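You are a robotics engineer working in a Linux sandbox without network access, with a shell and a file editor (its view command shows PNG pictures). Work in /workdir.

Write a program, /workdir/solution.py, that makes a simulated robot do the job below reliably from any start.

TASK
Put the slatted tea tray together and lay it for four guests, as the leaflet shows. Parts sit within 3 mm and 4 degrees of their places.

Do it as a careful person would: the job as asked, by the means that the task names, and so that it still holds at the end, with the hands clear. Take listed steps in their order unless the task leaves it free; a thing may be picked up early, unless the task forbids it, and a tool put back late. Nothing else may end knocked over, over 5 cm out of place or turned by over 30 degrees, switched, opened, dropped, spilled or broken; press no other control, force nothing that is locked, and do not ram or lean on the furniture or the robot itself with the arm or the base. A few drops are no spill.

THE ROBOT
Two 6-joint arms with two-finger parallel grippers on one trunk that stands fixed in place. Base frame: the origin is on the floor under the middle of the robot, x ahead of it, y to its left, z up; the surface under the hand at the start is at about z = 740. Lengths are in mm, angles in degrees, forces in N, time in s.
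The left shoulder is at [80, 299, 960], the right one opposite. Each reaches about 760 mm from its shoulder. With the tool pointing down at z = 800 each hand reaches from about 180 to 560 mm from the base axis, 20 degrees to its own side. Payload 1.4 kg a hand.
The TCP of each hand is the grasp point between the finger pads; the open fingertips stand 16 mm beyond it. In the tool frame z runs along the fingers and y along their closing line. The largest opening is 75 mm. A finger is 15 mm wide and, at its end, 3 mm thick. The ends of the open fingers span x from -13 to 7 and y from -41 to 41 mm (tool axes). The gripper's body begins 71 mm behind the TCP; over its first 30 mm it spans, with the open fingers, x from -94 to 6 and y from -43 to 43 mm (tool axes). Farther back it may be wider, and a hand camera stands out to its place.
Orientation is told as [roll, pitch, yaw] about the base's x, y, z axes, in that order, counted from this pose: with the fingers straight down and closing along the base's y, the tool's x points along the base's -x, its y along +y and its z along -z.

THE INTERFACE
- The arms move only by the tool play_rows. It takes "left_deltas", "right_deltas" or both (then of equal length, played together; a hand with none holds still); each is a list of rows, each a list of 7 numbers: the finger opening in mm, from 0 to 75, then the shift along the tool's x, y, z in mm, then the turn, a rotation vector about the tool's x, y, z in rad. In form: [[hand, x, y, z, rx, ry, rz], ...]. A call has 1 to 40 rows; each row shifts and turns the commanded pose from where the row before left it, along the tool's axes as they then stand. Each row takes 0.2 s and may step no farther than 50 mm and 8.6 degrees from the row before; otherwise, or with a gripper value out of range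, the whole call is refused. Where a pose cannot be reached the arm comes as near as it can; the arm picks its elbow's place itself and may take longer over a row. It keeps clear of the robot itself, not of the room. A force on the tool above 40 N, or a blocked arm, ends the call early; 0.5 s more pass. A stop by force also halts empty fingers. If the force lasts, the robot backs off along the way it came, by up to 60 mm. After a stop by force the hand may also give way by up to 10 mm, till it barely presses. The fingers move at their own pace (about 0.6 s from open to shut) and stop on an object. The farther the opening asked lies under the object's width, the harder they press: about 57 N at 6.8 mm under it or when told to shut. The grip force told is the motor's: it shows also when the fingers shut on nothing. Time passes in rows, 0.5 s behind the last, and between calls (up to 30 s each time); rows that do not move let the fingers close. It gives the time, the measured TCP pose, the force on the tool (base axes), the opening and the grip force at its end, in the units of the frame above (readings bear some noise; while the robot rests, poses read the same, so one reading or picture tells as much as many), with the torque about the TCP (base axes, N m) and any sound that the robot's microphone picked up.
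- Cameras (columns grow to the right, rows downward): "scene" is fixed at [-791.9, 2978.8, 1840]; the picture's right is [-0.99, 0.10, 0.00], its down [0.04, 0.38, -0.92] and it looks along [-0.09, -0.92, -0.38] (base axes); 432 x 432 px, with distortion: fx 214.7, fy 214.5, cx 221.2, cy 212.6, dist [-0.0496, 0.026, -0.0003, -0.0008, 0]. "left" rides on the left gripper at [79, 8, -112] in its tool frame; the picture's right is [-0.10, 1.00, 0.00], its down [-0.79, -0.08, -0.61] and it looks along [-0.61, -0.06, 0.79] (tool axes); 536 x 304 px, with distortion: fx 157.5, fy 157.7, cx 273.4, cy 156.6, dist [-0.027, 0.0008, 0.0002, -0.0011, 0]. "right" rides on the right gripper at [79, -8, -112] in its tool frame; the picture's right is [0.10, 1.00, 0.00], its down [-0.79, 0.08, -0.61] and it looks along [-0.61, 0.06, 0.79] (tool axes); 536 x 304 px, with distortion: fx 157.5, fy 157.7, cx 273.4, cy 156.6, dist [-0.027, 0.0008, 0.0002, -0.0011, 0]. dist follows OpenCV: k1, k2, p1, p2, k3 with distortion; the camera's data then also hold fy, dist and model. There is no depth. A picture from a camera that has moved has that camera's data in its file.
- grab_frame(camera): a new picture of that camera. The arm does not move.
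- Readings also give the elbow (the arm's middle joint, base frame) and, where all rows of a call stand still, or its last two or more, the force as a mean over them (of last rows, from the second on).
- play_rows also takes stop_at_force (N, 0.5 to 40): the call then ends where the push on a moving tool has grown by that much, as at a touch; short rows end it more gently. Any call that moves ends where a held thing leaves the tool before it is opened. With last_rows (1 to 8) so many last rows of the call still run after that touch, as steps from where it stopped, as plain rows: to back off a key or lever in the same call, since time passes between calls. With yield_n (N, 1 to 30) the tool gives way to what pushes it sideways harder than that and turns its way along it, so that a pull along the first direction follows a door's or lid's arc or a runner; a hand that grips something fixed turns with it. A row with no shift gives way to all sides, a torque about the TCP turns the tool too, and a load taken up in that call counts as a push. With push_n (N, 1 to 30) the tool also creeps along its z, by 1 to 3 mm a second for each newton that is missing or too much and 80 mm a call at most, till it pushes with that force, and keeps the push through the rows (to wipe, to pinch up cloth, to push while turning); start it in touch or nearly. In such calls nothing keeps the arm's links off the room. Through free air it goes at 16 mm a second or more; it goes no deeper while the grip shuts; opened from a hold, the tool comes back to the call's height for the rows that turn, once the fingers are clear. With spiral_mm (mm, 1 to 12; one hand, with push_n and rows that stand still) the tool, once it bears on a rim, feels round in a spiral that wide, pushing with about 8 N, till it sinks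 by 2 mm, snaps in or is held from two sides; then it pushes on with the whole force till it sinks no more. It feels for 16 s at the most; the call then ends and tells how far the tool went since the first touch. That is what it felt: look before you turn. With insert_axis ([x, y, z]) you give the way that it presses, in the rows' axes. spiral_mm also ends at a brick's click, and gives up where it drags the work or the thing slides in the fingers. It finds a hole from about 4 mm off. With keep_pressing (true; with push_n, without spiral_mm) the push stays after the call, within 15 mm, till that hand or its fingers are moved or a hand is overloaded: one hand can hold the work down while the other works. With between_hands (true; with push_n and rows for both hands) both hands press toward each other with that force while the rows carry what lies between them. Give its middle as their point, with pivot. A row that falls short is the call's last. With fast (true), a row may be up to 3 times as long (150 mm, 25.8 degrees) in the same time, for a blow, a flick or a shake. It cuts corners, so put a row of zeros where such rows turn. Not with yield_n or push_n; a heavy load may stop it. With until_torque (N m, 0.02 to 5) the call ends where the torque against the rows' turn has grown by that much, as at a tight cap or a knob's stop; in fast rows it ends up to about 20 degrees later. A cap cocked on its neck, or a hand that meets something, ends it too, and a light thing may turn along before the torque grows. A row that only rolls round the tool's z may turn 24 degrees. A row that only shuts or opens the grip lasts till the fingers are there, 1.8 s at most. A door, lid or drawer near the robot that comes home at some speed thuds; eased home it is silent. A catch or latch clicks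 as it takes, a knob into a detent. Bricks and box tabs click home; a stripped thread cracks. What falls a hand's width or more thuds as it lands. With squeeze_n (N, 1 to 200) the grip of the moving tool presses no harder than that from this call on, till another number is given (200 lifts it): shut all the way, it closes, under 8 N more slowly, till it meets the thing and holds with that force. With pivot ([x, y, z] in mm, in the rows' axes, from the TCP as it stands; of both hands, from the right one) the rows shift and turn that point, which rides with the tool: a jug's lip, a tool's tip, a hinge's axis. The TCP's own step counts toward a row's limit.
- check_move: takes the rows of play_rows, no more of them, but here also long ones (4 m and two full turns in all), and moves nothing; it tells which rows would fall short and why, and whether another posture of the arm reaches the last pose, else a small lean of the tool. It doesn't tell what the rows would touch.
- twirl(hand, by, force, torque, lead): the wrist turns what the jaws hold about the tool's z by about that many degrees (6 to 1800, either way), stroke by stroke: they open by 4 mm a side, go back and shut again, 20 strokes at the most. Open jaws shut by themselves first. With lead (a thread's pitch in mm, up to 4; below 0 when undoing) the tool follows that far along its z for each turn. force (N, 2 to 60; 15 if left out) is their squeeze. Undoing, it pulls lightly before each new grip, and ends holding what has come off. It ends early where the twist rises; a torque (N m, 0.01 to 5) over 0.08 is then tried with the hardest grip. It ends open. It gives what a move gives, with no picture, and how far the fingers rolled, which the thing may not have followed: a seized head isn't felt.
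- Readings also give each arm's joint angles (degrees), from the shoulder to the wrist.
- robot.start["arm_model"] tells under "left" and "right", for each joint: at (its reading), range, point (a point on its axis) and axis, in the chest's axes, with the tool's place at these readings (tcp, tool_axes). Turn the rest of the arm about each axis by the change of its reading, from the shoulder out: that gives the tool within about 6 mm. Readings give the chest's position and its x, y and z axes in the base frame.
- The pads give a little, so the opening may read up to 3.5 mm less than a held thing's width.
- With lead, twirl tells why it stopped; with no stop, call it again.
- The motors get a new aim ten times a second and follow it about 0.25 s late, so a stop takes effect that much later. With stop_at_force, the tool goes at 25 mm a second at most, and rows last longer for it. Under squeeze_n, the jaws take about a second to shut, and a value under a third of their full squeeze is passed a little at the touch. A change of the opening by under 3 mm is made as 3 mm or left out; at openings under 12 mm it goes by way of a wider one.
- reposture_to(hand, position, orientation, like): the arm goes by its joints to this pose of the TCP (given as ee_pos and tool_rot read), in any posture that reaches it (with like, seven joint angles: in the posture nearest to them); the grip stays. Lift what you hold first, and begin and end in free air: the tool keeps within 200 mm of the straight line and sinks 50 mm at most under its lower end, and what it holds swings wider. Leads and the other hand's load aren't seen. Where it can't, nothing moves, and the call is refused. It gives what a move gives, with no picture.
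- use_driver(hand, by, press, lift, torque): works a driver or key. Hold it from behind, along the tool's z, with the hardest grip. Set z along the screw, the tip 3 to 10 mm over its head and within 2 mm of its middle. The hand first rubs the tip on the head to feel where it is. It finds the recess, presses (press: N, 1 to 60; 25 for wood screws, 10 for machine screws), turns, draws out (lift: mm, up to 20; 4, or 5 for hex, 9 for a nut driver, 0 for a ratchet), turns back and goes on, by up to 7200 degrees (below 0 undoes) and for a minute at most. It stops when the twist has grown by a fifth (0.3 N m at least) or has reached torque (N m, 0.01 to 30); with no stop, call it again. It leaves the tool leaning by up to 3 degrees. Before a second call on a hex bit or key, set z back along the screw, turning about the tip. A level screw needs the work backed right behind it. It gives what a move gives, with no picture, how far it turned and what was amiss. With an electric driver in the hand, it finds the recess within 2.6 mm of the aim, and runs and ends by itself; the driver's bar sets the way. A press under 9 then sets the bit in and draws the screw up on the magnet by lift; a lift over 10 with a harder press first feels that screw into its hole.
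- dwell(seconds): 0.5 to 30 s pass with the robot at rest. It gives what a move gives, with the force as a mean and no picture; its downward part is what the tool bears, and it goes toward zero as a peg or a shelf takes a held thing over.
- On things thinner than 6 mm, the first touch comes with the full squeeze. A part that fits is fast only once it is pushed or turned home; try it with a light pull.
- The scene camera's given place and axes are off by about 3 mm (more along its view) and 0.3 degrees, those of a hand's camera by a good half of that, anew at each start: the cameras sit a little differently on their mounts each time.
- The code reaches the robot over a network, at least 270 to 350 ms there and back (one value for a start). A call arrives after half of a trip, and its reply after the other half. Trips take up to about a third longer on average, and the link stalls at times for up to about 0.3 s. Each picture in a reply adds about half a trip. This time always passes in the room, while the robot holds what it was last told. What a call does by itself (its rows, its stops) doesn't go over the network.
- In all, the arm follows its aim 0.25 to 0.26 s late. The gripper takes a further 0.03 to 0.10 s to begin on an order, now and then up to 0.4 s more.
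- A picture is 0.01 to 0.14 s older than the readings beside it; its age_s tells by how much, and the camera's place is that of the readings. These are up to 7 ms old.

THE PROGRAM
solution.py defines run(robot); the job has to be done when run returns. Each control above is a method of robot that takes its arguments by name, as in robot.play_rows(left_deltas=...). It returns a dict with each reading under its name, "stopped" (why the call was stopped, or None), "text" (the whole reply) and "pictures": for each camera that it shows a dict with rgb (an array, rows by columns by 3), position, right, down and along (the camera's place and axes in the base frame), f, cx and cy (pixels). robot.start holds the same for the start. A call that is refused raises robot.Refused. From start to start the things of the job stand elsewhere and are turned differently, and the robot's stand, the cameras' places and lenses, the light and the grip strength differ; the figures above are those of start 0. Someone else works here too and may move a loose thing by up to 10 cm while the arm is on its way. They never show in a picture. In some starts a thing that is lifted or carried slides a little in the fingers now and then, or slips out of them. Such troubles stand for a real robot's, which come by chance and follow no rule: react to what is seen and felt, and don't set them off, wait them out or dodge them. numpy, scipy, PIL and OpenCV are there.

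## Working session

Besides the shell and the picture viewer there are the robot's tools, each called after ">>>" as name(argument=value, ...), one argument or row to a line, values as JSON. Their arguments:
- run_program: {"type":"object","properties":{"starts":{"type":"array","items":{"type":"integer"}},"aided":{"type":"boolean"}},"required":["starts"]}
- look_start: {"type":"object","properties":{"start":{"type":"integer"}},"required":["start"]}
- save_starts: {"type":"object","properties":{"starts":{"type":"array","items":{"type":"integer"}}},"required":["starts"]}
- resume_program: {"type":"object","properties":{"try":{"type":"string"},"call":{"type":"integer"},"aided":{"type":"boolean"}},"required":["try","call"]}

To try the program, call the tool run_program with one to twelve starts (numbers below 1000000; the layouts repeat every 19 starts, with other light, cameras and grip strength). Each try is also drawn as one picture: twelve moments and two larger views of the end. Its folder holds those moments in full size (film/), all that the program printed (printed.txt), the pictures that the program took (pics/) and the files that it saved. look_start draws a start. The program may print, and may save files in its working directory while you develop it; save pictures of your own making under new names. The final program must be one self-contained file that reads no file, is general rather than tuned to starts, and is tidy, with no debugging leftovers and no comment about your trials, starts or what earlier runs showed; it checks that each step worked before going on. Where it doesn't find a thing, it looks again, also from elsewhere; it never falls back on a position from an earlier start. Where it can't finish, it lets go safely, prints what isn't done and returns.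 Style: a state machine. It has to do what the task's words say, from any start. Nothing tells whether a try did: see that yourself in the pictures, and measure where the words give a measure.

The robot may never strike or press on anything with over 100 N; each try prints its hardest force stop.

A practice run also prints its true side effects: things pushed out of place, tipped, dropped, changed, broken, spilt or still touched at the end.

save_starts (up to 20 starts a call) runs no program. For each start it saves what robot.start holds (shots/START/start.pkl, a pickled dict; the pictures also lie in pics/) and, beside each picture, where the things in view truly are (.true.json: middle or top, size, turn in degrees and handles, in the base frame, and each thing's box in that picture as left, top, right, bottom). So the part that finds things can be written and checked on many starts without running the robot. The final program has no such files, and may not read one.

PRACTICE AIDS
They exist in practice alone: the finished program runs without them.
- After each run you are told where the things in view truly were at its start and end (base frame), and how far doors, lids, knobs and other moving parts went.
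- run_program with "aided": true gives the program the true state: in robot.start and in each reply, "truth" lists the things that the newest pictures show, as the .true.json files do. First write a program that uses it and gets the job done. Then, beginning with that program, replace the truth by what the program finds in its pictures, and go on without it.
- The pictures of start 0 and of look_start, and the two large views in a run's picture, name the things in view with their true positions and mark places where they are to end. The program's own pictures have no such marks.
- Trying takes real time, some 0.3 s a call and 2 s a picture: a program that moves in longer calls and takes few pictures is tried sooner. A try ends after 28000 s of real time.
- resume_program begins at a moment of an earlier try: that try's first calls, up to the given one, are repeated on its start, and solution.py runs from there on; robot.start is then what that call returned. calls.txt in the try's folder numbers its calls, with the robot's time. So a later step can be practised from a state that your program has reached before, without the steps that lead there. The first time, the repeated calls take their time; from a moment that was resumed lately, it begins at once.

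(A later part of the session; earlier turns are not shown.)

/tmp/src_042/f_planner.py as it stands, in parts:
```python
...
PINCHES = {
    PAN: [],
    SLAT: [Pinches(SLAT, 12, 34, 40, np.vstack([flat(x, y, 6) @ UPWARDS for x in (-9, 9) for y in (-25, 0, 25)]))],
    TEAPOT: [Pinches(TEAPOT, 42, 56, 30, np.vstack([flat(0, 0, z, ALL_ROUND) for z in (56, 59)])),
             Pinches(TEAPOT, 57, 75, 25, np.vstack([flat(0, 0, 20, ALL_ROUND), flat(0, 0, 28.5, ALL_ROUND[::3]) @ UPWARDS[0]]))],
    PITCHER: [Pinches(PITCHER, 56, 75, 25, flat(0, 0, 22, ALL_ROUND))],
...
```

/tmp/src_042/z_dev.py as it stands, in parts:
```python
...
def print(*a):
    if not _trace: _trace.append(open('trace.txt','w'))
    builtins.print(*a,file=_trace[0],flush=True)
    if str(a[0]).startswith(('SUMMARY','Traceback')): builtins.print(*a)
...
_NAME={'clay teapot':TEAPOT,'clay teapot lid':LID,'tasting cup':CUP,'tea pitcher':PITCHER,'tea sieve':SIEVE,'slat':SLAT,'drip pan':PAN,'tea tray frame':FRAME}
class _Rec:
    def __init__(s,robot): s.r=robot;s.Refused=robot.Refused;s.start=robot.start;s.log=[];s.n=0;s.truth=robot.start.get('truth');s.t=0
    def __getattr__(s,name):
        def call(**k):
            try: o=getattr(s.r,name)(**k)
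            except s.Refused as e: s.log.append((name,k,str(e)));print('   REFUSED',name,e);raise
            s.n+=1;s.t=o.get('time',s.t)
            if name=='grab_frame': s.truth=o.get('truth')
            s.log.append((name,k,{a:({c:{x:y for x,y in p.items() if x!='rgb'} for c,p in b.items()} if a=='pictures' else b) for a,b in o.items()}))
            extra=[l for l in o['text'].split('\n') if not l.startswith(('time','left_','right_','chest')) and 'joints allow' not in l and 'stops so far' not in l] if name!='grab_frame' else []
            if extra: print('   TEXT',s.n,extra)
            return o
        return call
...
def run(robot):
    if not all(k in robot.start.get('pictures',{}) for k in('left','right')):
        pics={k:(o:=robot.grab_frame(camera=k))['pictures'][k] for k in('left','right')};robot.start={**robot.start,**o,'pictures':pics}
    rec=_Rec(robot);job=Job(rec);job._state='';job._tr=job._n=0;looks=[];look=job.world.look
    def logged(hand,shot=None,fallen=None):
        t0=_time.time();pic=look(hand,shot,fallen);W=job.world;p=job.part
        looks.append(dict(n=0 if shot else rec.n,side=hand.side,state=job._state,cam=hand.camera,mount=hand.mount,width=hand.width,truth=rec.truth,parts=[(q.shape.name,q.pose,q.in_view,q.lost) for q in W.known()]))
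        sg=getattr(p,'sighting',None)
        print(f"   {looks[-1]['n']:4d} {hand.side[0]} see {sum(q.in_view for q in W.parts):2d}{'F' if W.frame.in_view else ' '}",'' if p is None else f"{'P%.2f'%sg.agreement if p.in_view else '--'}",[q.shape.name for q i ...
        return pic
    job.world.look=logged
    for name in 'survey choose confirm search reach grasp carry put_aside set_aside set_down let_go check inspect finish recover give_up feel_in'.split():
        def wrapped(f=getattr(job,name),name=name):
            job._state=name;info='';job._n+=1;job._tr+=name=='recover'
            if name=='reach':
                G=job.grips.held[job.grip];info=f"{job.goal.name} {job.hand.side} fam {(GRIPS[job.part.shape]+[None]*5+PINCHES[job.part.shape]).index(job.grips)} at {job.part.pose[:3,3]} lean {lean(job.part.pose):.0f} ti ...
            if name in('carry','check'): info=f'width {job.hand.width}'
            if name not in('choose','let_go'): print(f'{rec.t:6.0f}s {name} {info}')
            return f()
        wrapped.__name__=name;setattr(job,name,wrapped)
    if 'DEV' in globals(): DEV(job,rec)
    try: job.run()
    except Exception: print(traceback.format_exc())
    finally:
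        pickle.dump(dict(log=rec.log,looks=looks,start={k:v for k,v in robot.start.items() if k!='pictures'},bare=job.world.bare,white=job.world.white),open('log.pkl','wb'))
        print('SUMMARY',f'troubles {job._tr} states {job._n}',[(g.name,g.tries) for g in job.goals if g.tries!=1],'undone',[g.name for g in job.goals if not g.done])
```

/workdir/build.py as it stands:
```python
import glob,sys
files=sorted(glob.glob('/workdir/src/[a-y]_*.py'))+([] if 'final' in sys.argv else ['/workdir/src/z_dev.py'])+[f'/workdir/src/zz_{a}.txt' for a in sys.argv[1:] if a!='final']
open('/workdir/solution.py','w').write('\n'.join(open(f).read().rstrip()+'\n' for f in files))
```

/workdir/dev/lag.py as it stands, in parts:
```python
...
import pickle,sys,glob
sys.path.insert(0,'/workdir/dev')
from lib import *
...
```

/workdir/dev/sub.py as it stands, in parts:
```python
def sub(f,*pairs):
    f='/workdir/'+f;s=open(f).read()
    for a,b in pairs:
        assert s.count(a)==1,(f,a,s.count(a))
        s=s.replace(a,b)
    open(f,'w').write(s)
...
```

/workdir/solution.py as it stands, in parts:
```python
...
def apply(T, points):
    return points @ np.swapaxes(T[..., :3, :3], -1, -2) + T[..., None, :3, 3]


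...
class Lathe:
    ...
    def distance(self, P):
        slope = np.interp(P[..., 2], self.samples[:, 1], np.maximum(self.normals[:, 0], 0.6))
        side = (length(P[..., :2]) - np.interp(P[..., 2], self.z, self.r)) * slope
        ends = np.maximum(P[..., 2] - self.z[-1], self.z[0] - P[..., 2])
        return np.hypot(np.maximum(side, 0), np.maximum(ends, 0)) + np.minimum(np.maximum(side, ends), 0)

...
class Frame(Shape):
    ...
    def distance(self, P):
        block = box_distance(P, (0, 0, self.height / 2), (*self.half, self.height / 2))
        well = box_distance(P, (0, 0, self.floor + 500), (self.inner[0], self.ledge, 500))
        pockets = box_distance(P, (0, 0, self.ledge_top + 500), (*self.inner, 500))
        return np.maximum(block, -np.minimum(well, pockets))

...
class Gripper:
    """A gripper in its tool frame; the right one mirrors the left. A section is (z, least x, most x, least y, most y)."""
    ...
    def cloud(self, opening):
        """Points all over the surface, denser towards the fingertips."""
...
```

```bash
cd /workdir; cat src/f_planner.py
```

```text
# ----------------------------------------------------------------------------------------------------------- planner

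FINGERTIP = 16.0
TILTS = (-30, -20, -10, 0, 10, 20, 30, 38, 45, 50, 54, 58, 61)
ALL_ROUND = np.arange(0, 360, 15)
STAGING_COST, TIPS_BACK = 30.0, 27.0
TALLEST = PITCHER.height + SIEVE.height - SIEVE.plug
TRUNK = ((160, 400, 885), (120, 380, 1030))
GUARDED = np.array([(x, y, -71.0) for x in (-94, 6) for y in (-43, 43)] + [(6.5, y, FINGERTIP) for y in (-41, 41)])
GUARD_FRONT = np.array([177] * 4 + [165] * 2)


class Grips:
    """A family of ways to hold a shape, as tool poses in its axes; those of one kind differ only by its symmetry.

    The pads touch the shape at the height `contact`, `depth` above the fingertips. Lifted by `entry` they are clear of it.
    With a skew (twist, roll, shift) the hand comes in at another pose, and the part gives way as the fingers close.
    """

    def __init__(self, shape, width, opening, contact, depth, squeeze, headings, offsets=(0,), skews=((0, 0, 0),),
                 tilts=TILTS, cost=0.0):
        self.width, self.opening, self.release, self.squeeze = width, opening, width + (2 if shape is SLAT else 9), squeeze
        self.entry, self.least_cost = shape.height - contact + depth + 7, cost
        yaw, tilt, offset, skew = (grid.ravel() for grid in np.meshgrid(headings, tilts, offsets, range(len(skews))))
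        twist, roll, shift = np.array(skews, float)[skew].T
        dip = np.maximum(0, depth * np.cos(np.radians(tilt)) + 5.5 * np.abs(np.sin(np.radians(tilt))) - depth)
        spot = flat(0, 0, contact + dip, yaw) @ flat(offset, 0, 0)
        tool = pose(R=turn(1, -tilt) @ DOWN) @ flat(0, 0, depth - FINGERTIP)
        held, approach = spot @ tool, spot @ flat(0, shift, 0, twist) @ pose(R=turn(0, roll)) @ tool
        closed, wide = (np.vstack([Gripper(sign).cloud(gap) for sign in (-1, 1)]) for gap in (width + 9, opening))
        tips = apply(approach, wide[wide[:, 2] > 10])[..., 2].min(1)
        approach = raised(approach, np.where(roll != 0, 0.3 - tips, 0))

        def clear(T, cloud, lifts):
            points = np.vstack([apply(raised(T, lift), cloud) for lift in lifts])
            return shape.distance(points[points[:, 2] < shape.height + 3]).min(initial=9) > 2

        fits = np.array([clear(a, closed, (0, 12, 24)) and clear(b, wide, (0, 12, 24)) for a, b in zip(held, approach)])
        self.held, self.approach = held[fits], approach[fits]
        self.cost = (cost + 0.35 * np.abs(tilt) + 0.008 * tilt ** 2 + 0.2 * np.abs(offset) + 0.2 * np.maximum(offset, 0)
                     + 0.5 * np.abs(twist) + 0.3 * np.abs(shift))[fits]
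        kinds = np.c_[yaw % (shape.period or 1), tilt, offset][fits]
        _, self.samples, self.kind = np.unique(kinds, axis=0, return_index=True, return_inverse=True)

    def start(self, tool, leaning):
        """Where the hand begins its way down to a tool pose."""
        return raised(tool, self.entry + 22 * (leaning > 10))

    def best_of_kind(self, costs):
        best = np.full(len(self.samples), np.inf)
        np.minimum.at(best, self.kind, costs)
        return best[self.kind]


class Pinches:
    """Ways to hold a part that has fallen over: from all round some lines through it, each the y axis of a pose. As the
    tool can lean only so far, the part still leans by `left` when it is set down."""
    least_cost = 50.0

    def __init__(self, shape, width, opening, squeeze, lines):
        self.width, self.opening, self.release, self.squeeze = width, opening, opening, squeeze
        self.entry = 50
        tilt, depth = (grid.ravel() for grid in np.meshgrid(np.arange(0, 360, 9), (4, 9)))
        held = (lines[:, None] @ pose(R=turn(1, tilt)) @ flat(0, 0, depth - FINGERTIP)).reshape(-1, 4, 4)
        cloud = Gripper(1).cloud(width + 12)
        fits = shape.distance(apply(held, cloud[cloud[:, 2] > -80])).min(1) > 2
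        self.held = self.approach = held[fits]
        self.left = np.maximum(90 * self.held[:, 2, 1] ** 2, 180 - lean(self.held) - np.where(self.held[:, 2, 0] < 0, 53, 35))
        self.cost = self.least_cost + self.left + 60 * (self.left > TIPS_BACK) + np.tile(9 - depth, len(lines))[fits]

    def start(self, tool, leaning=90):
        """The hand comes in along its fingers, which then sweep no more room than they take up in the end."""
        return tool @ flat(0, 0, -self.entry)


def either_way(*angles):
    return sorted({(base + sign * angle) % 360 for base in (0, 180) for sign in (-1, 1) for angle in angles})


# The first family of each shape is the one to set it in its place with; the others only fetch it from an awkward spot.
GRIPS = {
    PAN: [Grips(PAN, 6, 30, 17, 8, 45, (0, 180), (-16, 0))],
    SLAT: [Grips(SLAT, 30, 46, 10, 6, 40, (90, 270), (-60, -30, 0, 25, 50)),
           Grips(SLAT, 30, 46, 10, 6, 40, (90, 270), (-45, 0, 45), [(0, r, s * r) for r in (-10, 10) for s in (0, -0.45)],
                 (-20, 0, 20), 25),
           Grips(SLAT, 30, 62, 10, 6, 40, (90, 270), (-62, -30, 0), [(t, 0, 0) for t in (-30, -15, 15, 30)], TILTS[3:11], 20),
           Grips(SLAT, 30, 75, 10, 6, 40, (90, 270), (-50, -25, 0), [(t, 0, 0) for t in (-50, -42, 42, 50)], TILTS[6:12], 60)],
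    TEAPOT: [Grips(TEAPOT, 57, 75, 20, 10, 25, either_way(0, 15, 30, 40, 48, 55, 62)),
             Grips(TEAPOT, 42, 58, 52, 7, 30, ALL_ROUND, tilts=TILTS[3:], cost=15),
             Grips(TEAPOT, 7.5, 36, 36, 12, 45, (0, 180), (-46,), [(t, 0, 0) for t in (-20, -10, 0, 10, 20)], TILTS[3:], 20)],
    PITCHER: [Grips(PITCHER, 56, 75, 22, 10, 25, either_way(0, 15, 30, 45, 60)),
              Grips(PITCHER, 50, 70, 54, 8, 30, either_way(0, 15, 30, 45, 60), tilts=TILTS[7:], cost=10)],
    SIEVE: [Grips(SIEVE, 58, 75, 24.5, 8, 15, ALL_ROUND)],
    LID: [Grips(LID, 12, 34, 23.5, 6, 18, ALL_ROUND)],
    CUP: [Grips(CUP, 47.5, 75, 30.5, 11, 16, ALL_ROUND),
          Grips(CUP, 47.5, 75, 30.5, 7, 16, ALL_ROUND, tilts=TILTS[8:], cost=10)]}
UPWARDS = pose(R=turn(0, np.array([90, -90])))
PINCHES = {
    PAN: [],
    SLAT: [Pinches(SLAT, 12, 34, 40, np.vstack([flat(x, y, 6) @ UPWARDS for x in (-9, 9) for y in (-25, 0, 25)]))],
    TEAPOT: [Pinches(TEAPOT, 42, 56, 30, np.vstack([flat(0, 0, z, ALL_ROUND) for z in (56, 59)])),
             Pinches(TEAPOT, 57, 75, 25, np.vstack([flat(0, 0, 20, ALL_ROUND), flat(0, 0, 28.5, ALL_ROUND[::3]) @ UPWARDS[0]]))],
    PITCHER: [Pinches(PITCHER, 56, 75, 25, flat(0, 0, 22, ALL_ROUND))],
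    SIEVE: [Pinches(SIEVE, 57, 75, 15, flat(0, 0, 21, ALL_ROUND)), Pinches(SIEVE, 36, 56, 15, flat(0, 0, 7, ALL_ROUND))],
    LID: [Pinches(LID, 42, 64, 15, flat(0, 0, 9, ALL_ROUND)), Pinches(LID, 31, 56, 15, flat(0, 0, 3, ALL_ROUND))],
    CUP: [Pinches(CUP, 47, 75, 16, flat(0, 0, 29, ALL_ROUND)), Pinches(CUP, 43, 70, 16, flat(0, 0, 17, ALL_ROUND))]}


def sole(shape):
    """A sparse grid over the shape's footprint."""
    return np.unique(((shape.skin / 8).round() * 8).clip(shape.skin.min(0), shape.skin.max(0)) * (1, 1, 0), axis=0)


def symmetries(shape):
    return flat(0, 0, 0, np.arange(0, 360, shape.period or 10))


def grown(heights, margin):
    return cv2.dilate(heights, cv2.getStructuringElement(cv2.MORPH_ELLIPSE, (2 * (margin // GRID) + 1,) * 2))


def trunk_depth(points):
    """How deep the points reach into the room that the robot's trunk may take up."""
    x, y, z = np.moveaxis(points, -1, 0)
    return np.max([np.minimum.reduce([front - x, side - np.abs(y), top - z]) for front, side, top in TRUNK], axis=(0, -1))


def trunk_margin(hand, q):
    """How far the gripper stays out of the zone in which the robot guards its trunk."""
    x, y, z = np.moveaxis(apply(hand.forward(q), GUARDED), -1, 0)
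    return np.maximum.reduce([x - GUARD_FRONT, np.abs(y) - 420, z - 897]).min(-1)


class Plan(NamedTuple):
    """How to take a part, and the pose to leave it in: its place, a spot on the table, or none that is known yet."""
    cost: float = np.inf
    hand: Hand = None
    grips: Grips = None
    grip: int = 0
    spot: np.ndarray = None


def cheapest(*plans):
    return min(plans, key=lambda plan: plan.cost)


class Planner:
    """Chooses grips and routes over a height map of the table, from which the part in question is left out.
    While a part is lost, an empty hand keeps over whatever might stand on the table or the tray. For a part that is too
    cramped to be taken otherwise, the margins round other things are cut."""

    def __init__(self, world, part=None):
        self.world, self.part = world, part
        parts, trunk = relief(other for other in world.known() if part is None or part not in (other, other.parent)), relief(())
        if part is None and not world.frame.lost and any(other.lost for other in world.known() if other.shape is not SLAT):
            parts = np.maximum(parts, TABLE + TALLEST + FRAME.height * (relief([world.frame]) > TABLE))
        for x, y, z in TRUNK:
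            rows, columns = cells_under(np.array([(x, -y), (x, y)]), GRID)
            trunk[:rows[0], columns[0]:columns[1]] = z
        cut = int(part is not None and part.cramped)
        leaflet = cv2.resize(world.leaflet(LEAFLET_MARGIN - 12 * cut), parts.shape[::-1], interpolation=cv2.INTER_NEAREST) + TABLE
        self.tops = {margin: np.maximum(leaflet, grown(np.maximum(parts, trunk), margin // (1 + cut))) for margin in (0, 4, 10, 20)}
        self.tops["passing"] = np.maximum(grown(parts, 20) + 18, leaflet)
        self.tops["tall"] = cv2.dilate(np.maximum(trunk, leaflet), np.ones((31, 31))) + 10

    def depths(self, points, *margins):
        """How deep the points reach under the things on the table, when these are grown by each margin."""
        cells = cells_under(points, GRID)
        return [(self.tops[margin][cells] - points[..., 2]).max(-1) for margin in margins]

    def reach_costs(self, hand, tools):
        """How near each pose takes the arm to the ends of its joints, or to where the robot guards its trunk."""
        q, margin = hand.joints_for(tools)
        above, upper_margin = hand.joints_for(raised(tools, GRIPS[self.part.shape][0].entry + 15))
        margin = np.minimum.reduce([margin, upper_margin + 1, trunk_margin(hand, q) + 2, trunk_margin(hand, above) + 2])
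        stretched = np.maximum(0, 38 - np.minimum(q, above)[..., 2])
        return np.where(margin > 3, 0.6 * np.maximum(0, 25 - margin) + 4 * np.maximum(0, 13 - margin) + 8 * stretched, np.inf)

    def costs(self, hand, tools, opening):
        """What speaks against each tool pose: the arm's limits, and things close to the gripper."""
        costs = self.reach_costs(hand, tools)
        near = np.flatnonzero(costs < np.inf)
        cloud = hand.gripper.cloud(opening)
        tips, body = (apply(tools[near], cloud[which]) for which in (cloud[:, 2] > -12, cloud[:, 2] <= -12))
        if self.part.shape is SLAT and opening < GRIPS[SLAT][0].opening:
            tips[..., 2] += 10 * (tips[..., 2] > TABLE + 25)
        (touch, close, loose), (hit, beside) = self.depths(tips, 0, 4, 10), self.depths(body, 10, 20)
        costs[near] += np.where((touch > 0) | (hit > -4), np.inf,
                                25 * (close > 0) + 6 * (loose > 0) + 2 * np.maximum(0, hit + 12) + 5 * (beside > -10))
        return costs

    def pick_opening(self, grips):
        in_pocket = self.part.shape is SLAT and TABLE + FRAME.ledge_top - 8 < self.part.pose[2, 3] < TABLE + FRAME.height - 3
        return grips.release + 1 if in_pocket and lean(self.part.pose) < 15 else grips.opening

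    def pick_costs(self, hand, grips, at, opening):
        costs = self.costs(hand, at @ grips.approach, opening) + grips.cost
        if isinstance(grips, Pinches):
            costs += 80 * np.abs((at @ grips.held)[:, 2, 1]) + 0.2 * (180 - lean(at @ grips.held))
            near = costs < np.inf
            costs[near] += self.costs(hand, grips.start(at @ grips.held[near]), opening) / 2
        elif grips.least_cost:
            swung = apply(at @ grips.approach @ inverse(grips.held), sole(self.part.shape)) * (1, 1, 0) + at[2, 3] * UP
            costs += 40 * (self.depths(swung, 4)[0] > 3)
        return costs

    def place_costs(self, hand, grips, at):
        """For each grip, the cost of the best way to set the part down at a pose with it."""
        return grips.best_of_kind(self.costs(hand, at @ grips.held, grips.release))

    def picks(self, grips, banned):
        """For each hand, the cost of taking the part with each grip."""
        picks = {hand: self.pick_costs(hand, grips, self.part.resting, self.pick_opening(grips)) for hand in self.world.hands}
        for hand, family, grip in banned:
            picks[hand][grip if family is grips else []] += 60
        return picks

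    def plan(self, target, banned=(), direct=True):
        leaning = lean(self.part.pose)
        best = self.plan_upright(target, banned, direct) if leaning < 45 else Plan()
        for grips in PINCHES[self.part.shape] if best.cost == np.inf and leaning > 10 else ():
            best = cheapest(best, *(Plan(costs.min(), hand, grips, costs.argmin()) for hand, costs in self.picks(grips, banned).items()))
        return best

    def plan_upright(self, target, banned, direct):
        families, hands, best = GRIPS[self.part.shape], self.world.hands, Plan()
        main = families[0]
        places = {hand: self.place_costs(hand, main, target) + main.cost + 60 * (lean(main.held) < 149) for hand in hands}
        onward = min((costs + main.cost).min() for costs in places.values())
        for grips in families:
            if grips.least_cost + STAGING_COST * (grips is not main) > best.cost:
                continue
            picks = self.picks(grips, banned)
            for hand in hands if grips is main and direct else ():
                costs = picks[hand] + places[hand]
                best = cheapest(best, Plan(costs.min(), hand, grips, costs.argmin(), target))
            for hand in hands:
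                if picks[hand].min() + STAGING_COST + onward < best.cost:
                    best = cheapest(best, self.staging(hand, grips, picks[hand], places))
        return best

    def free_spots(self):
        """Poses at which the part would stand on bare table, well clear of the others."""
        shape, world = self.part.shape, self.world
        x, y, z = world.cells[::3, ::3][world.work_area()[::3, ::3]].T
        spots = flat(x[:, None], y[:, None], z[:, None], np.arange(0, shape.period or 1, 30)).reshape(-1, 4, 4)
        footprint = apply(spots, sole(shape)[::1 + len(sole(shape)) // 100])
        return spots[(self.depths(footprint, 20)[0] < 1) & world.work_area()[cells_under(footprint, CELL)].all(-1)]

    def staging(self, hand, grips, picks, places):
        """The best plan that leaves the part on the table, from where some hand can take it on to the target."""
        main, spots, best = GRIPS[self.part.shape][0], self.free_spots(), Plan()
        if not len(spots):
            return best
        rough, onward = np.full((2, len(spots)), np.inf)
        for k in np.argsort(picks)[:6]:
            tools = spots[:, None] @ grips.held[grips.kind == grips.kind[k]][::1 if self.part.shape.period else 3]
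            rough = np.minimum(rough, picks[k] + self.reach_costs(hand, tools).min(1))
        for other, costs in places.items():
            costs = costs + main.cost
            for k in np.argsort(costs + 0.01 * np.cos(np.arange(len(costs))))[:6]:
                onward = np.minimum(onward, costs[k] + self.reach_costs(other, spots @ main.held[k]))
        haul = 0.03 * length(spots[:, :2, 3] - self.part.pose[:2, 3])
        rough += onward + haul + STAGING_COST
        for tried, i in enumerate(np.argsort(rough)[:200]):
            if rough[i] >= best.cost or tried > 30 and best.cost < np.inf:
                break
            there = picks + self.place_costs(hand, grips, spots[i])
            rest = min((self.pick_costs(other, main, spots[i], main.opening) + costs).min() for other, costs in places.items())
            best = cheapest(best, Plan(there.min() + rest + haul[i] + STAGING_COST, hand, grips, there.argmin(), spots[i]))
        return best

    def spot_for(self, hand, opening):
        """A pose on the table for the held part: upright, or so nearly that it tips upright; else lying as it is, but
        where it can be taken better; else as nearly upright as it can be."""
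        shape, held, best = self.part.shape, inverse(self.part.local), (np.inf, None)
        spots, fingers = self.free_spots(), apply(held, hand.gripper.cloud(opening))
        if not shape.period == 360:
            spots = (spots[:, None] @ symmetries(shape)[::1 if shape.period else 3]).reshape(-1, 4, 4)
        lefts = np.unique(np.maximum(0, 180 - lean(held) - np.array([61, 53, 45, 35])))
        attitudes, lying = [nudge(np.r_[0, 0, 0, unit(np.cross(held[:3, 2], -UP)) * left]) for left in lefts], pose(R=self.part.pose[:3, :3])
        for attitude in attitudes + [lying]:
            penalty = 100 if attitude is lying else 2 * lean(attitude) + 300 * (lean(attitude) > TIPS_BACK + 3)
            penalty += 600 * max(0, abs((attitude @ held)[2, 1]) - 0.45)
            if penalty > best[0] or not len(spots):
                continue
            x, y, _ = attitude[:3, :3] @ shape.middle
            lowest = min(apply(attitude, shape.extremes)[:, 2].min(), apply(attitude, fingers)[:, 2].min() - 2)
            poses = spots @ flat(-x, -y, -lowest) @ attitude
            costs = self.costs(hand, poses @ held, opening) + penalty + 0.03 * length(poses[:, :2, 3] - self.part.pose[:2, 3])
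            if attitude is lying:
                costs[costs < np.inf] += self.righting_costs(poses[costs < np.inf], lying)
            best = min(best, (costs.min(), poses[costs.argmin()]), key=lambda option: option[0])
        return best[1]

    def righting_costs(self, poses, attitude):
        """The cost of taking a part that lies at each of some poses so that it can be stood up."""
        costs = np.full(len(poses), np.inf)
        for grips, hand in product(PINCHES[self.part.shape], self.world.hands):
            tools = attitude @ grips.held
            own = grips.cost + 80 * np.abs(tools[:, 2, 1]) + np.where((grips.left < TIPS_BACK) & (lean(tools) > 125), 0, np.inf)
            for k in np.argsort(own)[:min(5, (own < np.inf).sum())]:
                costs = np.minimum(costs, own[k] + self.costs(hand, poses @ grips.held[k], grips.opening))
        return costs

    def turn_for(self, hand, target, opening):
        """The turn of the held part, among those that look alike, with which it is best set down; None if there is none."""
        turns = symmetries(self.part.shape)
        tools = target @ turns @ inverse(self.part.local)
        costs = self.costs(hand, tools, opening) + 0.02 * np.abs(hand.joints_for(tools)[0][:, 5])
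        return turns[costs.argmin()] if costs.min() < np.inf else None

    def viewpoint(self, hand, point, height, spin=0.0):
        """The tool pose from which the camera best sees a point from about this height; None if there is none."""
        towards = np.degrees(np.arctan2(*(point - hand.shoulder)[1::-1]))
        tilt, swerve, rise = (grid.ravel() for grid in np.meshgrid(np.arange(-20, 51, 10), (-30, 0, 30), (0, 40, 80)))
        R = turn(2, towards + spin + swerve) @ turn(1, -tilt) @ DOWN
        ray = R @ unit(np.array([-0.3, 0, 1]))
        tools = pose(point + ray * ((height + rise) / ray[:, 2])[:, None] - R @ hand.mount[:3, 3], R)
        clear = self.depths(apply(tools, hand.gripper.cloud(WIDE_OPEN)), 20)[0] < -20
        costs = np.where(clear & (hand.joints_for(tools)[1] > 15), np.abs(tilt) + np.abs(swerve) + 0.5 * rise, np.inf)
        return tools[costs.argmin()] if costs.min() < np.inf else None

    def route(self, hand, target):
        """Joint readings that lead to a tool pose: up, across as low as is safe for a load that may swing, and down."""
        points = hand.gripper.cloud(hand.opening or hand.width)
        if self.part is not None and self.part.parent is hand:
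            load = apply(self.part.local, np.vstack([sole(self.part.shape), self.part.shape.extremes]))
            points = np.vstack([points, load, *apply(pose(R=turn(1, np.array([-15, 15]))), load)])
        end, distance, best = hand.joints_near(target), length(target[:3, 3] - hand.pose[:3, 3]), (np.inf, None)
        share = np.linspace(0, 1, 3 + int(np.abs(end - hand.q).max() / 1.5 + distance / 20))
        direct = hand.pose_at(hand.q + share[:, None] * (end - hand.q))
        allowed = max(-8, trunk_depth(apply(direct[[0, -1]], points)).max() + 2)
        inward = unit((hand.shoulder - direct[:, :3, 3]) * (1, 1, 0)) * np.sin(np.pi * share)[:, None] ** 0.7
        for bow, bearing in ((0, 0), (50, 0), (50, 180), (60, 90), (60, 270), (110, 0), (110, 180), (130, 90), (130, 270)):
            if 0.5 * bow >= best[0]:
                break
            base, lift = pose(bow * inward @ turn(2, bearing)) @ direct, np.zeros(len(share))
            for _ in range(5):
                way = hand.joints_near(raised(base, lift))
                swept = apply(hand.pose_at(way), points)
                lacking, near = self.depths(swept, "passing", "tall")
                lacking = np.maximum(lacking, 30.0 * ((trunk_margin(hand, way) < 1) | (trunk_depth(swept) > allowed)))
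                if lacking.max() < 3:
                    break
                lift = np.maximum(lift, lift + lacking)
                lift = np.minimum(np.maximum.accumulate(lift), np.maximum.accumulate(lift[::-1])[::-1])
            cost = lift.max() + 0.5 * bow + 150 * (near > 0).mean()
            if lacking.max() < 10 and cost < best[0]:
                up, down = (hand.joints_near(raised(base[i], lift[i] * np.linspace(0, 1, 5))) for i in (0, -1))
                best = cost, np.vstack([up[1:], way, down[::-1]])
        if best[1] is None:
            raise Trouble("there is no clear way")
        return best[1]
```

```bash
cd /workdir; sed -n 1,128p src/b_shapes.py; sed -n 256,340p src/b_shapes.py; sed -n 78,100p src/a_geometry.py
```

```text
# ------------------------------------------------------------------------------------------------------------ shapes
# An edge is a row of: point, tangent, outward direction, and colour weights under which inside is brighter than outside.

POINT, TANGENT, OUTWARD, CONTRAST = slice(0, 3), slice(3, 6), slice(6, 9), slice(9, 12)
YELLOW, SHADED_YELLOW, DARK_RED, STEEL = (0.4, 0.7, -0.7), (-0.3, 1.3, -1.15), (-0.3, -0.9, 0.7), (-0.6, 0.0, 0.9)
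CLAY, PALE, GREEN, BRIGHT, DARK = (1.1, -1.5, 0.1), (0.0, 0.3, 0.5), (-1.0, 0.7, 0.3), (0.25, 0.25, 0.25), (-0.3, -0.3, -0.3)
COLOUR = {YELLOW: "yellow", DARK_RED: "red", STEEL: "grey", CLAY: "red", GREEN: "green", DARK: "grey"}


def edges(points, tangents, outward, contrast):
    return np.hstack(np.broadcast_arrays(points, tangents, np.array(outward, float), np.array(contrast, float)))


def line(a, b, outward, contrast, step=5.0):
    return edges(*resample([a, b], step), outward, contrast)


def rectangle(x, y, z, contrast, corner=2.0, step=5.0):
    return np.vstack([line((corner - x, s * y, z), (x - corner, s * y, z), (0, s, 0), contrast, step) for s in (-1, 1)]
                     + [line((s * x, corner - y, z), (s * x, y - corner, z), (s, 0, 0), contrast, step) for s in (-1, 1)])


def facing(E, eye):
    """Which edges have a wall under them that the eye does more than graze."""
    return (unit(eye - E[:, POINT]) * E[:, OUTWARD]).sum(1) > 0.16


def head_on(E, eye):
    """Which edges on a wall round the z axis the eye sees from the front and from close by."""
    return ((unit(eye - E[:, POINT]) * unit(E[:, POINT] * (1, 1, 0))).sum(1) > 0.6) & (length(eye) < 220)


def loop(radius, z, n=40):
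    """Points and tangents round the z axis; the radius is a number or a function of the angle."""
    def at(angle):
        r = radius(wrap(angle)) if callable(radius) else radius
        return np.c_[r * np.cos(np.radians(angle)), r * np.sin(np.radians(angle)), np.full(n, z)]
    angle = np.arange(n) * 360.0 / n
    return at(angle), unit(at(angle + 1) - at(angle - 1))


def tube(curve, thickness, eye, side, contrast):
    """One side of the outline of a round bar that follows a curve; on a loop, side 1 is the outer one."""
    points, tangents = curve
    outward = side * unit(np.cross(tangents, eye - points))
    return edges(points + outward * np.reshape(thickness, (-1, 1)), tangents, outward, contrast)


def outer_edge(ring, thickness, eye, contrast):
    """The outer side of a level loop, seen from above or from below."""
    return tube(ring, thickness, eye, 1 if eye[2] > ring[0][0, 2] else -1, contrast)


def box_distance(P, middle, half):
    d = np.abs(P - middle) - half
    return length(np.maximum(d, 0)) + np.minimum(d.max(-1), 0)


class Lathe:
    """A solid of revolution, given as (radius, height) from the bottom up."""

    def __init__(self, *profile):
        self.r, self.z = np.array(profile, float).T
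        self.samples, along = resample(profile, 1.0)
        self.normals = np.c_[along[:, 1], -along[:, 0]]
        self.foot = loop(np.interp(2, self.z, self.r), 2, 28)

    def distance(self, P):
        slope = np.interp(P[..., 2], self.samples[:, 1], np.maximum(self.normals[:, 0], 0.6))
        side = (length(P[..., :2]) - np.interp(P[..., 2], self.z, self.r)) * slope
        ends = np.maximum(P[..., 2] - self.z[-1], self.z[0] - P[..., 2])
        return np.hypot(np.maximum(side, 0), np.maximum(ends, 0)) + np.minimum(np.maximum(side, ends), 0)

    def outline(self, eye, contrast, step=3.5):
        (r, z), (nr, nz) = self.samples.T, self.normals.T
        cosine = (nr * r + nz * (z - eye[2])) / (nr * length(eye[:2]) + 1e-9)
        seen = (np.abs(cosine) < 0.985) & (z > 3)
        rows = [outer_edge(self.foot, 0, eye, contrast) if eye[2] < 0.45 * length(eye) else np.zeros((0, 12))]
        for side in (-1, 1) if seen.sum() > 2 else ():
            angle = np.arctan2(eye[1], eye[0]) + side * np.arccos(cosine[seen])
            ring = np.c_[np.cos(angle), np.sin(angle)]
            points, normals = np.c_[ring * r[seen, None], z[seen]], np.c_[ring * nr[seen, None], nz[seen]]
            run = np.r_[0, np.cumsum(length(np.diff(points, axis=0)))]
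            keep = np.unique(run // step, return_index=True)[1]
            rows.append(edges(points, unit(np.cross(normals, eye - points)), normals, contrast)[keep])
        return np.vstack(rows)


class Shape:
    """A kind of part, standing on z = 0. Its period is the turn after which it looks the same (0: any turn), its waist
    the height of the middle of what one sees of it, its skin a grid of points on its upper side and its surface a cloud
    all round it. Its rests are the leans at which it lies still. In its place it may cover the rim of another kind."""
    count, period, covers, rests, most_lean = 1, 0, (), (0,), 180

    def __init__(self):
        x, y = (np.linspace(-h, h, int(h / 0.75) + 1) for h in self.half)
        skin = np.stack(np.meshgrid(x, y, self.height + 1.0), -1).reshape(-1, 3)
        falling = np.arange(len(skin))
        while len(falling):
            gap = self.distance(skin[falling])
            falling = falling[(gap > 0.3) & (skin[falling, 2] > 0)]
            skin[falling, 2] -= np.maximum(0.25, 0.8 * self.distance(skin[falling]))
        self.skin = skin[skin[:, 2] > 0]
        self.middle = np.array([0, 0, self.height / 2])
        self.wobble = 57 / np.array([max(self.half[1], self.height / 2), max(self.half[0], self.height / 2), max(self.half)])
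        rng = np.random.default_rng(0)
        cloud = self.middle + rng.uniform(-1, 1, (50000, 3)) * (*self.half, self.height / 2)
        self.surface = cloud[np.abs(self.distance(cloud) + 0.5) < 0.7][:4000]
        self.extremes = np.unique(self.surface[(self.surface @ rng.normal(size=(3, 150))).argmax(0)], axis=0)

    def backs(self, E, eye, T=np.eye(4)):
        """Which edges the eye sees in front of this shape; T leads from their axes to the shape's."""
        points = apply(T, E[:, POINT] + E[:, OUTWARD])[:, None]
        return self.distance(points + unit(points - eye) * np.arange(5.0, 60, 5)[:, None]).min(1, initial=1.0) < 0

    def rim(self, curve, thickness, eye):
        E = outer_edge(curve, thickness, eye, self.contrast)
        own = self.backs(E, eye)
        E[own, POINT] -= 0.35 * E[own, OUTWARD]
        E[own, CONTRAST] = BRIGHT
        return E[~own | self.opens_to(eye)]

    def opens_to(self, eye):
        return eye[2] - self.height > 0.15 * length(eye)

    def flanks(self, E, eye):
        return E[~self.backs(E, eye)]
    mouth, rests = loop(23.1, 32.2, 36), (0, 55, 80, 180)
    band = np.vstack([edges(*loop(22.1, 23.8, 36), UP, BRIGHT), edges(*loop(22.9, 27.8, 36), -UP, BRIGHT)])

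    def distance(self, P):
        return self.body.distance(P)

    def outline(self, eye, up):
        """Where the dark band round the wall shows well, it stands in for the faint edge of the rim just over it."""
        rim = self.rim(self.mouth, 1.2, eye)
        faint = head_on(rim, eye) & (rim[:, CONTRAST] == BRIGHT).all(1)
        return np.vstack([self.flanks(self.body.outline(eye, STEEL), eye), rim[~faint], self.band[head_on(self.band, eye)]])


SHAPES = FRAME, PAN, SLAT, TEAPOT, PITCHER, SIEVE, LID, CUP = (
    Frame(), Pan(), Slat(), Teapot(), Pitcher(), Sieve(), Lid(), Cup())


class Gripper:
    """A gripper in its tool frame; the right one mirrors the left. A section is (z, least x, most x, least y, most y)."""
    contrast = DARK

    def __init__(self, sign):
        self.sign = sign

    def solids(self, opening):
        """Both fingers, the near rack, the body, the far rack, the wrist and the camera, as corners of runs of sections."""
        h = opening / 2
        finger = np.array([(16, -5, 6.5, h, h + 3), (-10, -23, 6.5, h, h + 7.7), (-40, -45, 6.5, h, h + 20.5),
                           (-48, -94, 6.5, h, h + 25), (-70, -94, 6.5, h, h + 25)])
        solids = [finger, finger * (1, 1, 1, -1, -1), [(-62, -12, 5, h - 35, h), (-75, -12, 5, h - 35, h)],
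                  [(-71, -94, 4, -37, 43), (-92, -94, 4, -37, 43), (-135, -76, -12, -32, 32)],
                  [(-62, -94, -76, -h, 35 - h), (-75, -94, -76, -h, 35 - h)],
                  [(-135, -80, -8, -36, 36), (-215, -105, 5, -50, 50)],
                  [(-100, 64, 86, -8, 24), (-118, 64, 96, -8, 24), (-145, -10, 80, -16, 24)]]
        return [np.array([[(x0, y0, z), (x1, y0, z), (x1, y1, z), (x0, y1, z)] for z, x0, x1, y0, y1 in solid])
                * (1, self.sign, 1) for solid in solids]

    def cloud(self, opening):
        """Points all over the surface, denser towards the fingertips."""
        points = []
        for solid in self.solids(opening):
            for a, b in zip(solid, solid[1:]):
                step = 5 if a[0, 2] > 0 else 12 if a[0, 2] > -50 else 22
                for share in np.linspace(0, 1, int(abs(a[0, 2] - b[0, 2]) / step) + 2):
                    ring = a + (b - a) * share
                    points += [np.linspace(p, q, int(length(p - q) / step) + 1, endpoint=False)
                               for p, q in zip(ring, np.roll(ring, -1, 0))]
        return np.unique(np.vstack(points).round(1), axis=0)

    def outline(self, eye, up):
        """What the hand's own camera sees of the wide open gripper."""
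        E = np.vstack([line(a, b, outward, DARK, 3.0) for a, b, outward in GRIPPER_EDGES])
        E[:, 1:9:3] *= self.sign
        return E

    def distance(self, P):
        return np.full(P.shape[:-1], np.inf)


GRIPPER_EDGES = (
    ((6.2, -40.8, 14.8), (6.2, -44.7, -7.2), (0, -1, 0)), ((6.2, -46.0, -12.2), (6.2, -62.1, -50.7), (0, -1, 0)),
    ((6.2, 40.9, 14.8), (6.2, 44.8, -7.2), (0, 1, 0)), ((6.2, 46.1, -12.2), (6.2, 60.2, -46.2), (0, 1, 0)),
    ((6.2, -39.4, 16.3), (6.2, -37.8, 16.3), (0, 0, 1)), ((6.2, 39.8, 16.3), (6.2, 38.2, 16.3), (0, 0, 1)),
    ((-6.8, -36.5, 10.3), (-42.8, -37.1, -39.2), (0, 1, 0)), ((-8.8, 36.9, 6.8), (-32.8, 37.5, -29.2), (0, -1, 0)),
    ((2.2, -63.6, -60.7), (-28.8, -63.4, -60.7), (0, -1, 0)), ((2.2, 62.2, -69.2), (-22.8, 62.1, -69.2), (0, 1, 0)),
    ((6.2, 61.4, -51.2), (6.2, 61.4, -66.2), (0, 1, 0)), ((5.2, 2.3, -65.2), (5.2, 2.6, -71.2), (0, -1, 0)),
    ((5.2, 6.2, -62.2), (5.2, 24.2, -62.1), (0, 0, 1)), ((3.2, -17.8, -71.9), (3.2, 0.2, -71.9), (0, 0, 1)))


def hidden(shape, points, eye, margin):
    """Which points the shape hides from the eye, or nearly so; all are in the shape's own axes."""
    way = eye - points
    way[np.abs(way) < 1e-6] = 1e-6
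    low, high = np.r_[-np.array(shape.half), 0] - 2, np.r_[shape.half, shape.height] + 2
    a, b = (low - points) / way, (high - points) / way
    first = np.maximum(np.minimum(a, b).max(1), 3 / length(way))
    last = np.minimum(np.maximum(a, b).min(1), 1)
    hit = np.flatnonzero(first < last)
    share = first[hit, None] + (last - first)[hit, None] * np.linspace(0, 1, 16) ** 1.5
    allowed = np.minimum(margin, 0.15 * share * length(way)[hit, None] - 1.2)
    result = np.zeros(len(points), bool)
    result[hit] = (shape.distance(points[hit, None] + way[hit, None] * share[..., None]) < allowed).any(1)
    return result



def wrap(angle, period=360.0):
    return (angle + period / 2) % period - period / 2


def length(v):
    return np.sqrt((v * v).sum(-1))


def unit(v):
    return v / (length(v)[..., None] + 1e-12)


def resample(corners, step):
    """Points at even distances along a polyline, and its direction there."""
    corners = np.array(corners, float)
    run = np.r_[0, np.cumsum(length(np.diff(corners, axis=0)))]
    n = max(1, round(run[-1] / step))
    at = (np.arange(n) + 0.5) * run[-1] / n
    before, here, after = (np.stack([np.interp(at + d, run, c) for c in corners.T], -1) for d in (-step, 0, step))
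    return here, unit(after - before)
```

```bash
cd /workdir; cat > /tmp/imp.py <<'E'
import time,resource,sys,hashlib
import cv2,numpy as np,scipy.spatial.transform
t=time.time()
import importlib.util as u
s=u.spec_from_file_location('s',sys.argv[1]);m=u.module_from_spec(s);s.loader.exec_module(m);print('import %.1f s'%(time.time()-t),resource.getrusage(0).ru_maxrss//1024,'MB')
print(hashlib.md5(b''.join(g.held.tobytes()+g.cost.tobytes() for D in (m.GRIPS,m.PINCHES) for v in D.values() for g in v)).hexdigest(),{k.name:[len(g.held) for g in v] for k,v in m.PINCHES.items()},len(m.Gripper(1).cloud(75)))
E
mv /tmp/imp.py /tmp/imp_.py; python3 /tmp/imp_.py solution.py
cat > /tmp/e.py <<'E'
import sys; sys.path.insert(0,'/workdir/dev')
from sub import *
sub('src/f_planner.py',
('''        fits = shape.distance(apply(held, cloud[cloud[:, 2] > -80])).min(1) > 2
''','''        fits = np.array([shape.distance(apply(T, cloud[cloud[:, 2] > -80])).min() > 2 for T in held])
'''))
sub('src/z_dev.py',
('''            return f()
''','''            m0=_mem();r=f()
            if _mem()>m0+25: print('   MEM',name,m0,'->',_mem())
            return r
'''),
('''class _Rec:
''','''import resource
def _mem(): return resource.getrusage(0).ru_maxrss//1024
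class _Rec:
'''),
("states {job._n}'","states {job._n} mem {_mem()}'"))
E
python3 /tmp/e.py && python3 build.py && python3 /tmp/imp_.py solution.py; cat src/zz_drop.txt; cat src/zz_top.txt; cat build.py; cat dev/plan.py | head -50
```

```text
import 4.2 s 1075 MB
91b0b30724fc21171162e240f44a452a {'drip pan': [], 'slat': [792], 'teapot': [1732, 1650], 'pitcher': [1920], 'sieve': [1920, 288], 'lid': [1920, 120], 'cup': [1920, 1920]} 608
import 3.8 s 120 MB
91b0b30724fc21171162e240f44a452a {'drip pan': [], 'slat': [792], 'teapot': [1732, 1650], 'pitcher': [1920], 'sieve': [1920, 288], 'lid': [1920, 120], 'cup': [1920, 1920]} 608
def DEV(job,rec):
    rng=np.random.default_rng(int(abs(rec.start['left_ee_pos'][0]*1000+rec.start['right_ee_pos'][1]*77))+1)
    names=['drip pan','slat 2','slat 4','slat 6','pitcher','teapot','sieve','lid','cup 1','cup 2','cup 4']
    w=np.array([.6,.6,.6,.6,3,3,1.5,1.5,1,1,1]);todo=set(rng.choice(names,3,replace=False,p=w/w.sum()));print('SUMMARY drops',sorted(map(str,todo)))
    for hand in job.hands:
        def follow(way,*a,f=hand.follow,hand=hand,**k):
            if job._state=='carry' and job.goal.name in todo and len(way)>8:
                todo.discard(job.goal.name);share=rng.uniform(.2,.7);f(way[:int(len(way)*share)],*a,**k)
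                if job.part.shape.period!=180:
                    T=raised(hand.pose,25);Ts=[T@pose(R=turn(i,a)) for i,a in((1,42),(1,-35),(0,42),(0,-42))];P=Planner(job.world,job.part)
                    Ts=[U for U in Ts if hand.joints_for(U)[1]>12 and P.depths(apply(U,hand.gripper.cloud(75)),20)[0]<-15]
                    if Ts: job._state='tilt';hand.shift(T);hand.shift(Ts[rng.integers(len(Ts))])
                print(f'   DROP {job.goal.name} share {share:.2f} from {job.part.pose[:3,3]} lean {lean(job.part.pose):.0f}')
                hand.fingers(min(75,job.grips.width+16));hand.fingers(0);raise Trouble('practice drop')
            return f(way,*a,**k)
        hand.follow=follow
def DEV(job,rec):
    rng=np.random.default_rng(int(abs(rec.start['left_ee_pos'][0]*1000+rec.start['right_ee_pos'][1]*77))+1)
    by={g.name:g for g in job.goals};job.goals=[by[n] for n in TOPPLE];todo=set(TOPPLE);rounds={}
    carry,reach=job.carry,job.reach
    for sh in {g.shape for g in job.goals}:
        for f in GRIPS[sh]: f.cost0=f.cost;f.cost=f.cost+60*(f.held[:,2,0]<0.25)
    def topple():
        g,hand,part=job.goal,job.hand,job.part
        if g.name not in todo: return carry()
        todo.discard(g.name);job.world.look(hand);P=Planner(job.world,part);held=inverse(part.local);spots=P.free_spots()
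        if part.shape.period!=360: spots=(spots[:,None]@symmetries(part.shape)[::1 if part.shape.period else 3]).reshape(-1,4,4)
        spots=spots[length(spots[:,:2,3]-part.pose[:2,3])<300];opts=[]
        for a in (90,-90,80,-80,70,-70,60,-60):
            A=pose(R=(held@pose(R=turn(1,a))@inverse(held))[:3,:3]);A=pose((0,0,10-apply(A,part.shape.extremes)[:,2].min()))@A
            T=spots@A@held;opts+=list(T[P.costs(hand,T,75)<70])
            if len(opts)>20: break
        for f in GRIPS[part.shape]: f.cost=f.cost0
        if not opts: print('SUMMARY no topple',g.name);job.lay_down();return job.search
        T=opts[rng.integers(len(opts))];hand.follow(P.route(hand,raised(T,30)));hand.shift(T)
        print(f'   DROP {g.name} from {part.pose[:3,3]} lean {lean(part.pose):.0f}');rounds[g.name]=[]
        hand.fingers(75);hand.shift(hand.pose@flat(0,0,-35));hand.rise(50);hand.fingers(0);raise Trouble('practice drop')
    def reach2():
        g=job.goal
        if g.name not in todo:
            if lean(job.part.pose)<10 or len(rounds.get(g.name,[]))>=6:
                print('SUMMARY',g.name,'leans',rounds.get(g.name),'now',round(lean(job.part.pose)));g.done,g.part,g.is_met_by=True,job.part,lambda *a:True
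                return job.choose
            rounds.setdefault(g.name,[]).append(round(lean(job.part.pose)))
        return reach()
    topple.__name__,reach2.__name__='carry','reach';job.carry,job.reach=topple,reach2;job.inspect=job.finish
TOPPLE=['teapot','cup 1']
import glob,sys
files=sorted(glob.glob('/workdir/src/[a-y]_*.py'))+([] if 'final' in sys.argv else ['/workdir/src/z_dev.py'])+[f'/workdir/src/zz_{a}.txt' for a in sys.argv[1:] if a!='final']
open('/workdir/solution.py','w').write('\n'.join(open(f).read().rstrip()+'\n' for f in files))
# plan all layouts offline from the truth
from lib import *
class Fake:
    def __init__(s,st): s.start=st
def setup(s):
    st=pickle.load(open(f'shots/{s}/start.pkl','rb'));H=[Hand(Fake(st),k) for k in('left','right')];W=World(H)
    for t in layout(s):
        if t['name'] in NAME:
            p=[p for p in W.of(NAME[t['name']]) if p.local is None]
            if p: p[0].local=flat(*t['centre'][:2],740,t['yaw']);W.occupied[cells_under(apply(p[0].pose,p[0].shape.skin),CELL)]=True
    F=apply(inverse(W.frame.pose),W.cells);W.bare[18:]=1;S=np.vstack([apply(inverse(W.frame.pose)@p.pose,p.shape.skin) for p in W.known()]);y0=max(275,S[np.abs(S[:,0])<230][:,1].max()+20);m=(F[...,1]>y0)&(np.abs(F[...,0])<210);W.bare[m]=0;W.white[m]=1
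    return W
if __name__=='__main__':
  for s in [int(a) for a in sys.argv[1:]] or range(19):
    W=setup(s);goals=leaflet_steps(W);taken=[];out=[];t0=time.time()
    for g in goals:
        parts=[p for p in W.of(g.shape) if p not in taken and not p.lost]
        if not parts or g.base.lost: out.append(g.name+':?');continue
        txt=g.name.replace(' ','')[:6]+':'
        for hop in range(3):
            tg=g.pose;plans={p:Planner(W,p).plan(tg) for p in parts};p=min(plans,key=lambda p:plans[p][0]);c,h,gr,k,spot=plans[p];spot=None if spot is tg else spot
            if c==np.inf: txt+=f'NONE{p.pose[:2,3]}';break
            G=gr.held[k];A=gr.approach[k];f=GRIPS[g.shape].index(gr);txt+=f"{h.side[0]}{'/abc'[f] if f else ''}{np.sign(-G[:3,0][2])*(180-lean(G)):.0f}"+(f"({c:.0f})" if c>15 else '')
            try:
                h.follow=None;h.opening=gr.opening;h.q=Planner(W).route(h,raised(p.pose@A,gr.entry+40))[-1];h.q=h.joints_for(raised(p.pose@A,35))[0];h.opening=gr.width
                p.parent,p.local=h,inverse(G);P=Planner(W,p);T=g.pose if spot is None else spot;S=P.turn_for(h,T,gr.release);way=P.route(h,raised(T@S@G,g.entry+18));h.q=way[-1];top=h.pose_at(way)[:,2,3].max()-740
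                if top>200: txt+=f'^{top:.0f}'
            except Trouble as e: txt+='ROUTE'+('c' if p.parent else 'r');T=g.pose if spot is None else spot;S=np.eye(4)
            p.parent,p.local=None,T@S
            if spot is None: break
            txt+='>';parts=[p]
        p.parent,p.local=g.base,g.place;taken.append(p);out.extend([txt] if '(' in txt or 'N' in txt or 'R' in txt else [])
    print(s,f'{time.time()-t0:.0f}s',*out)
```

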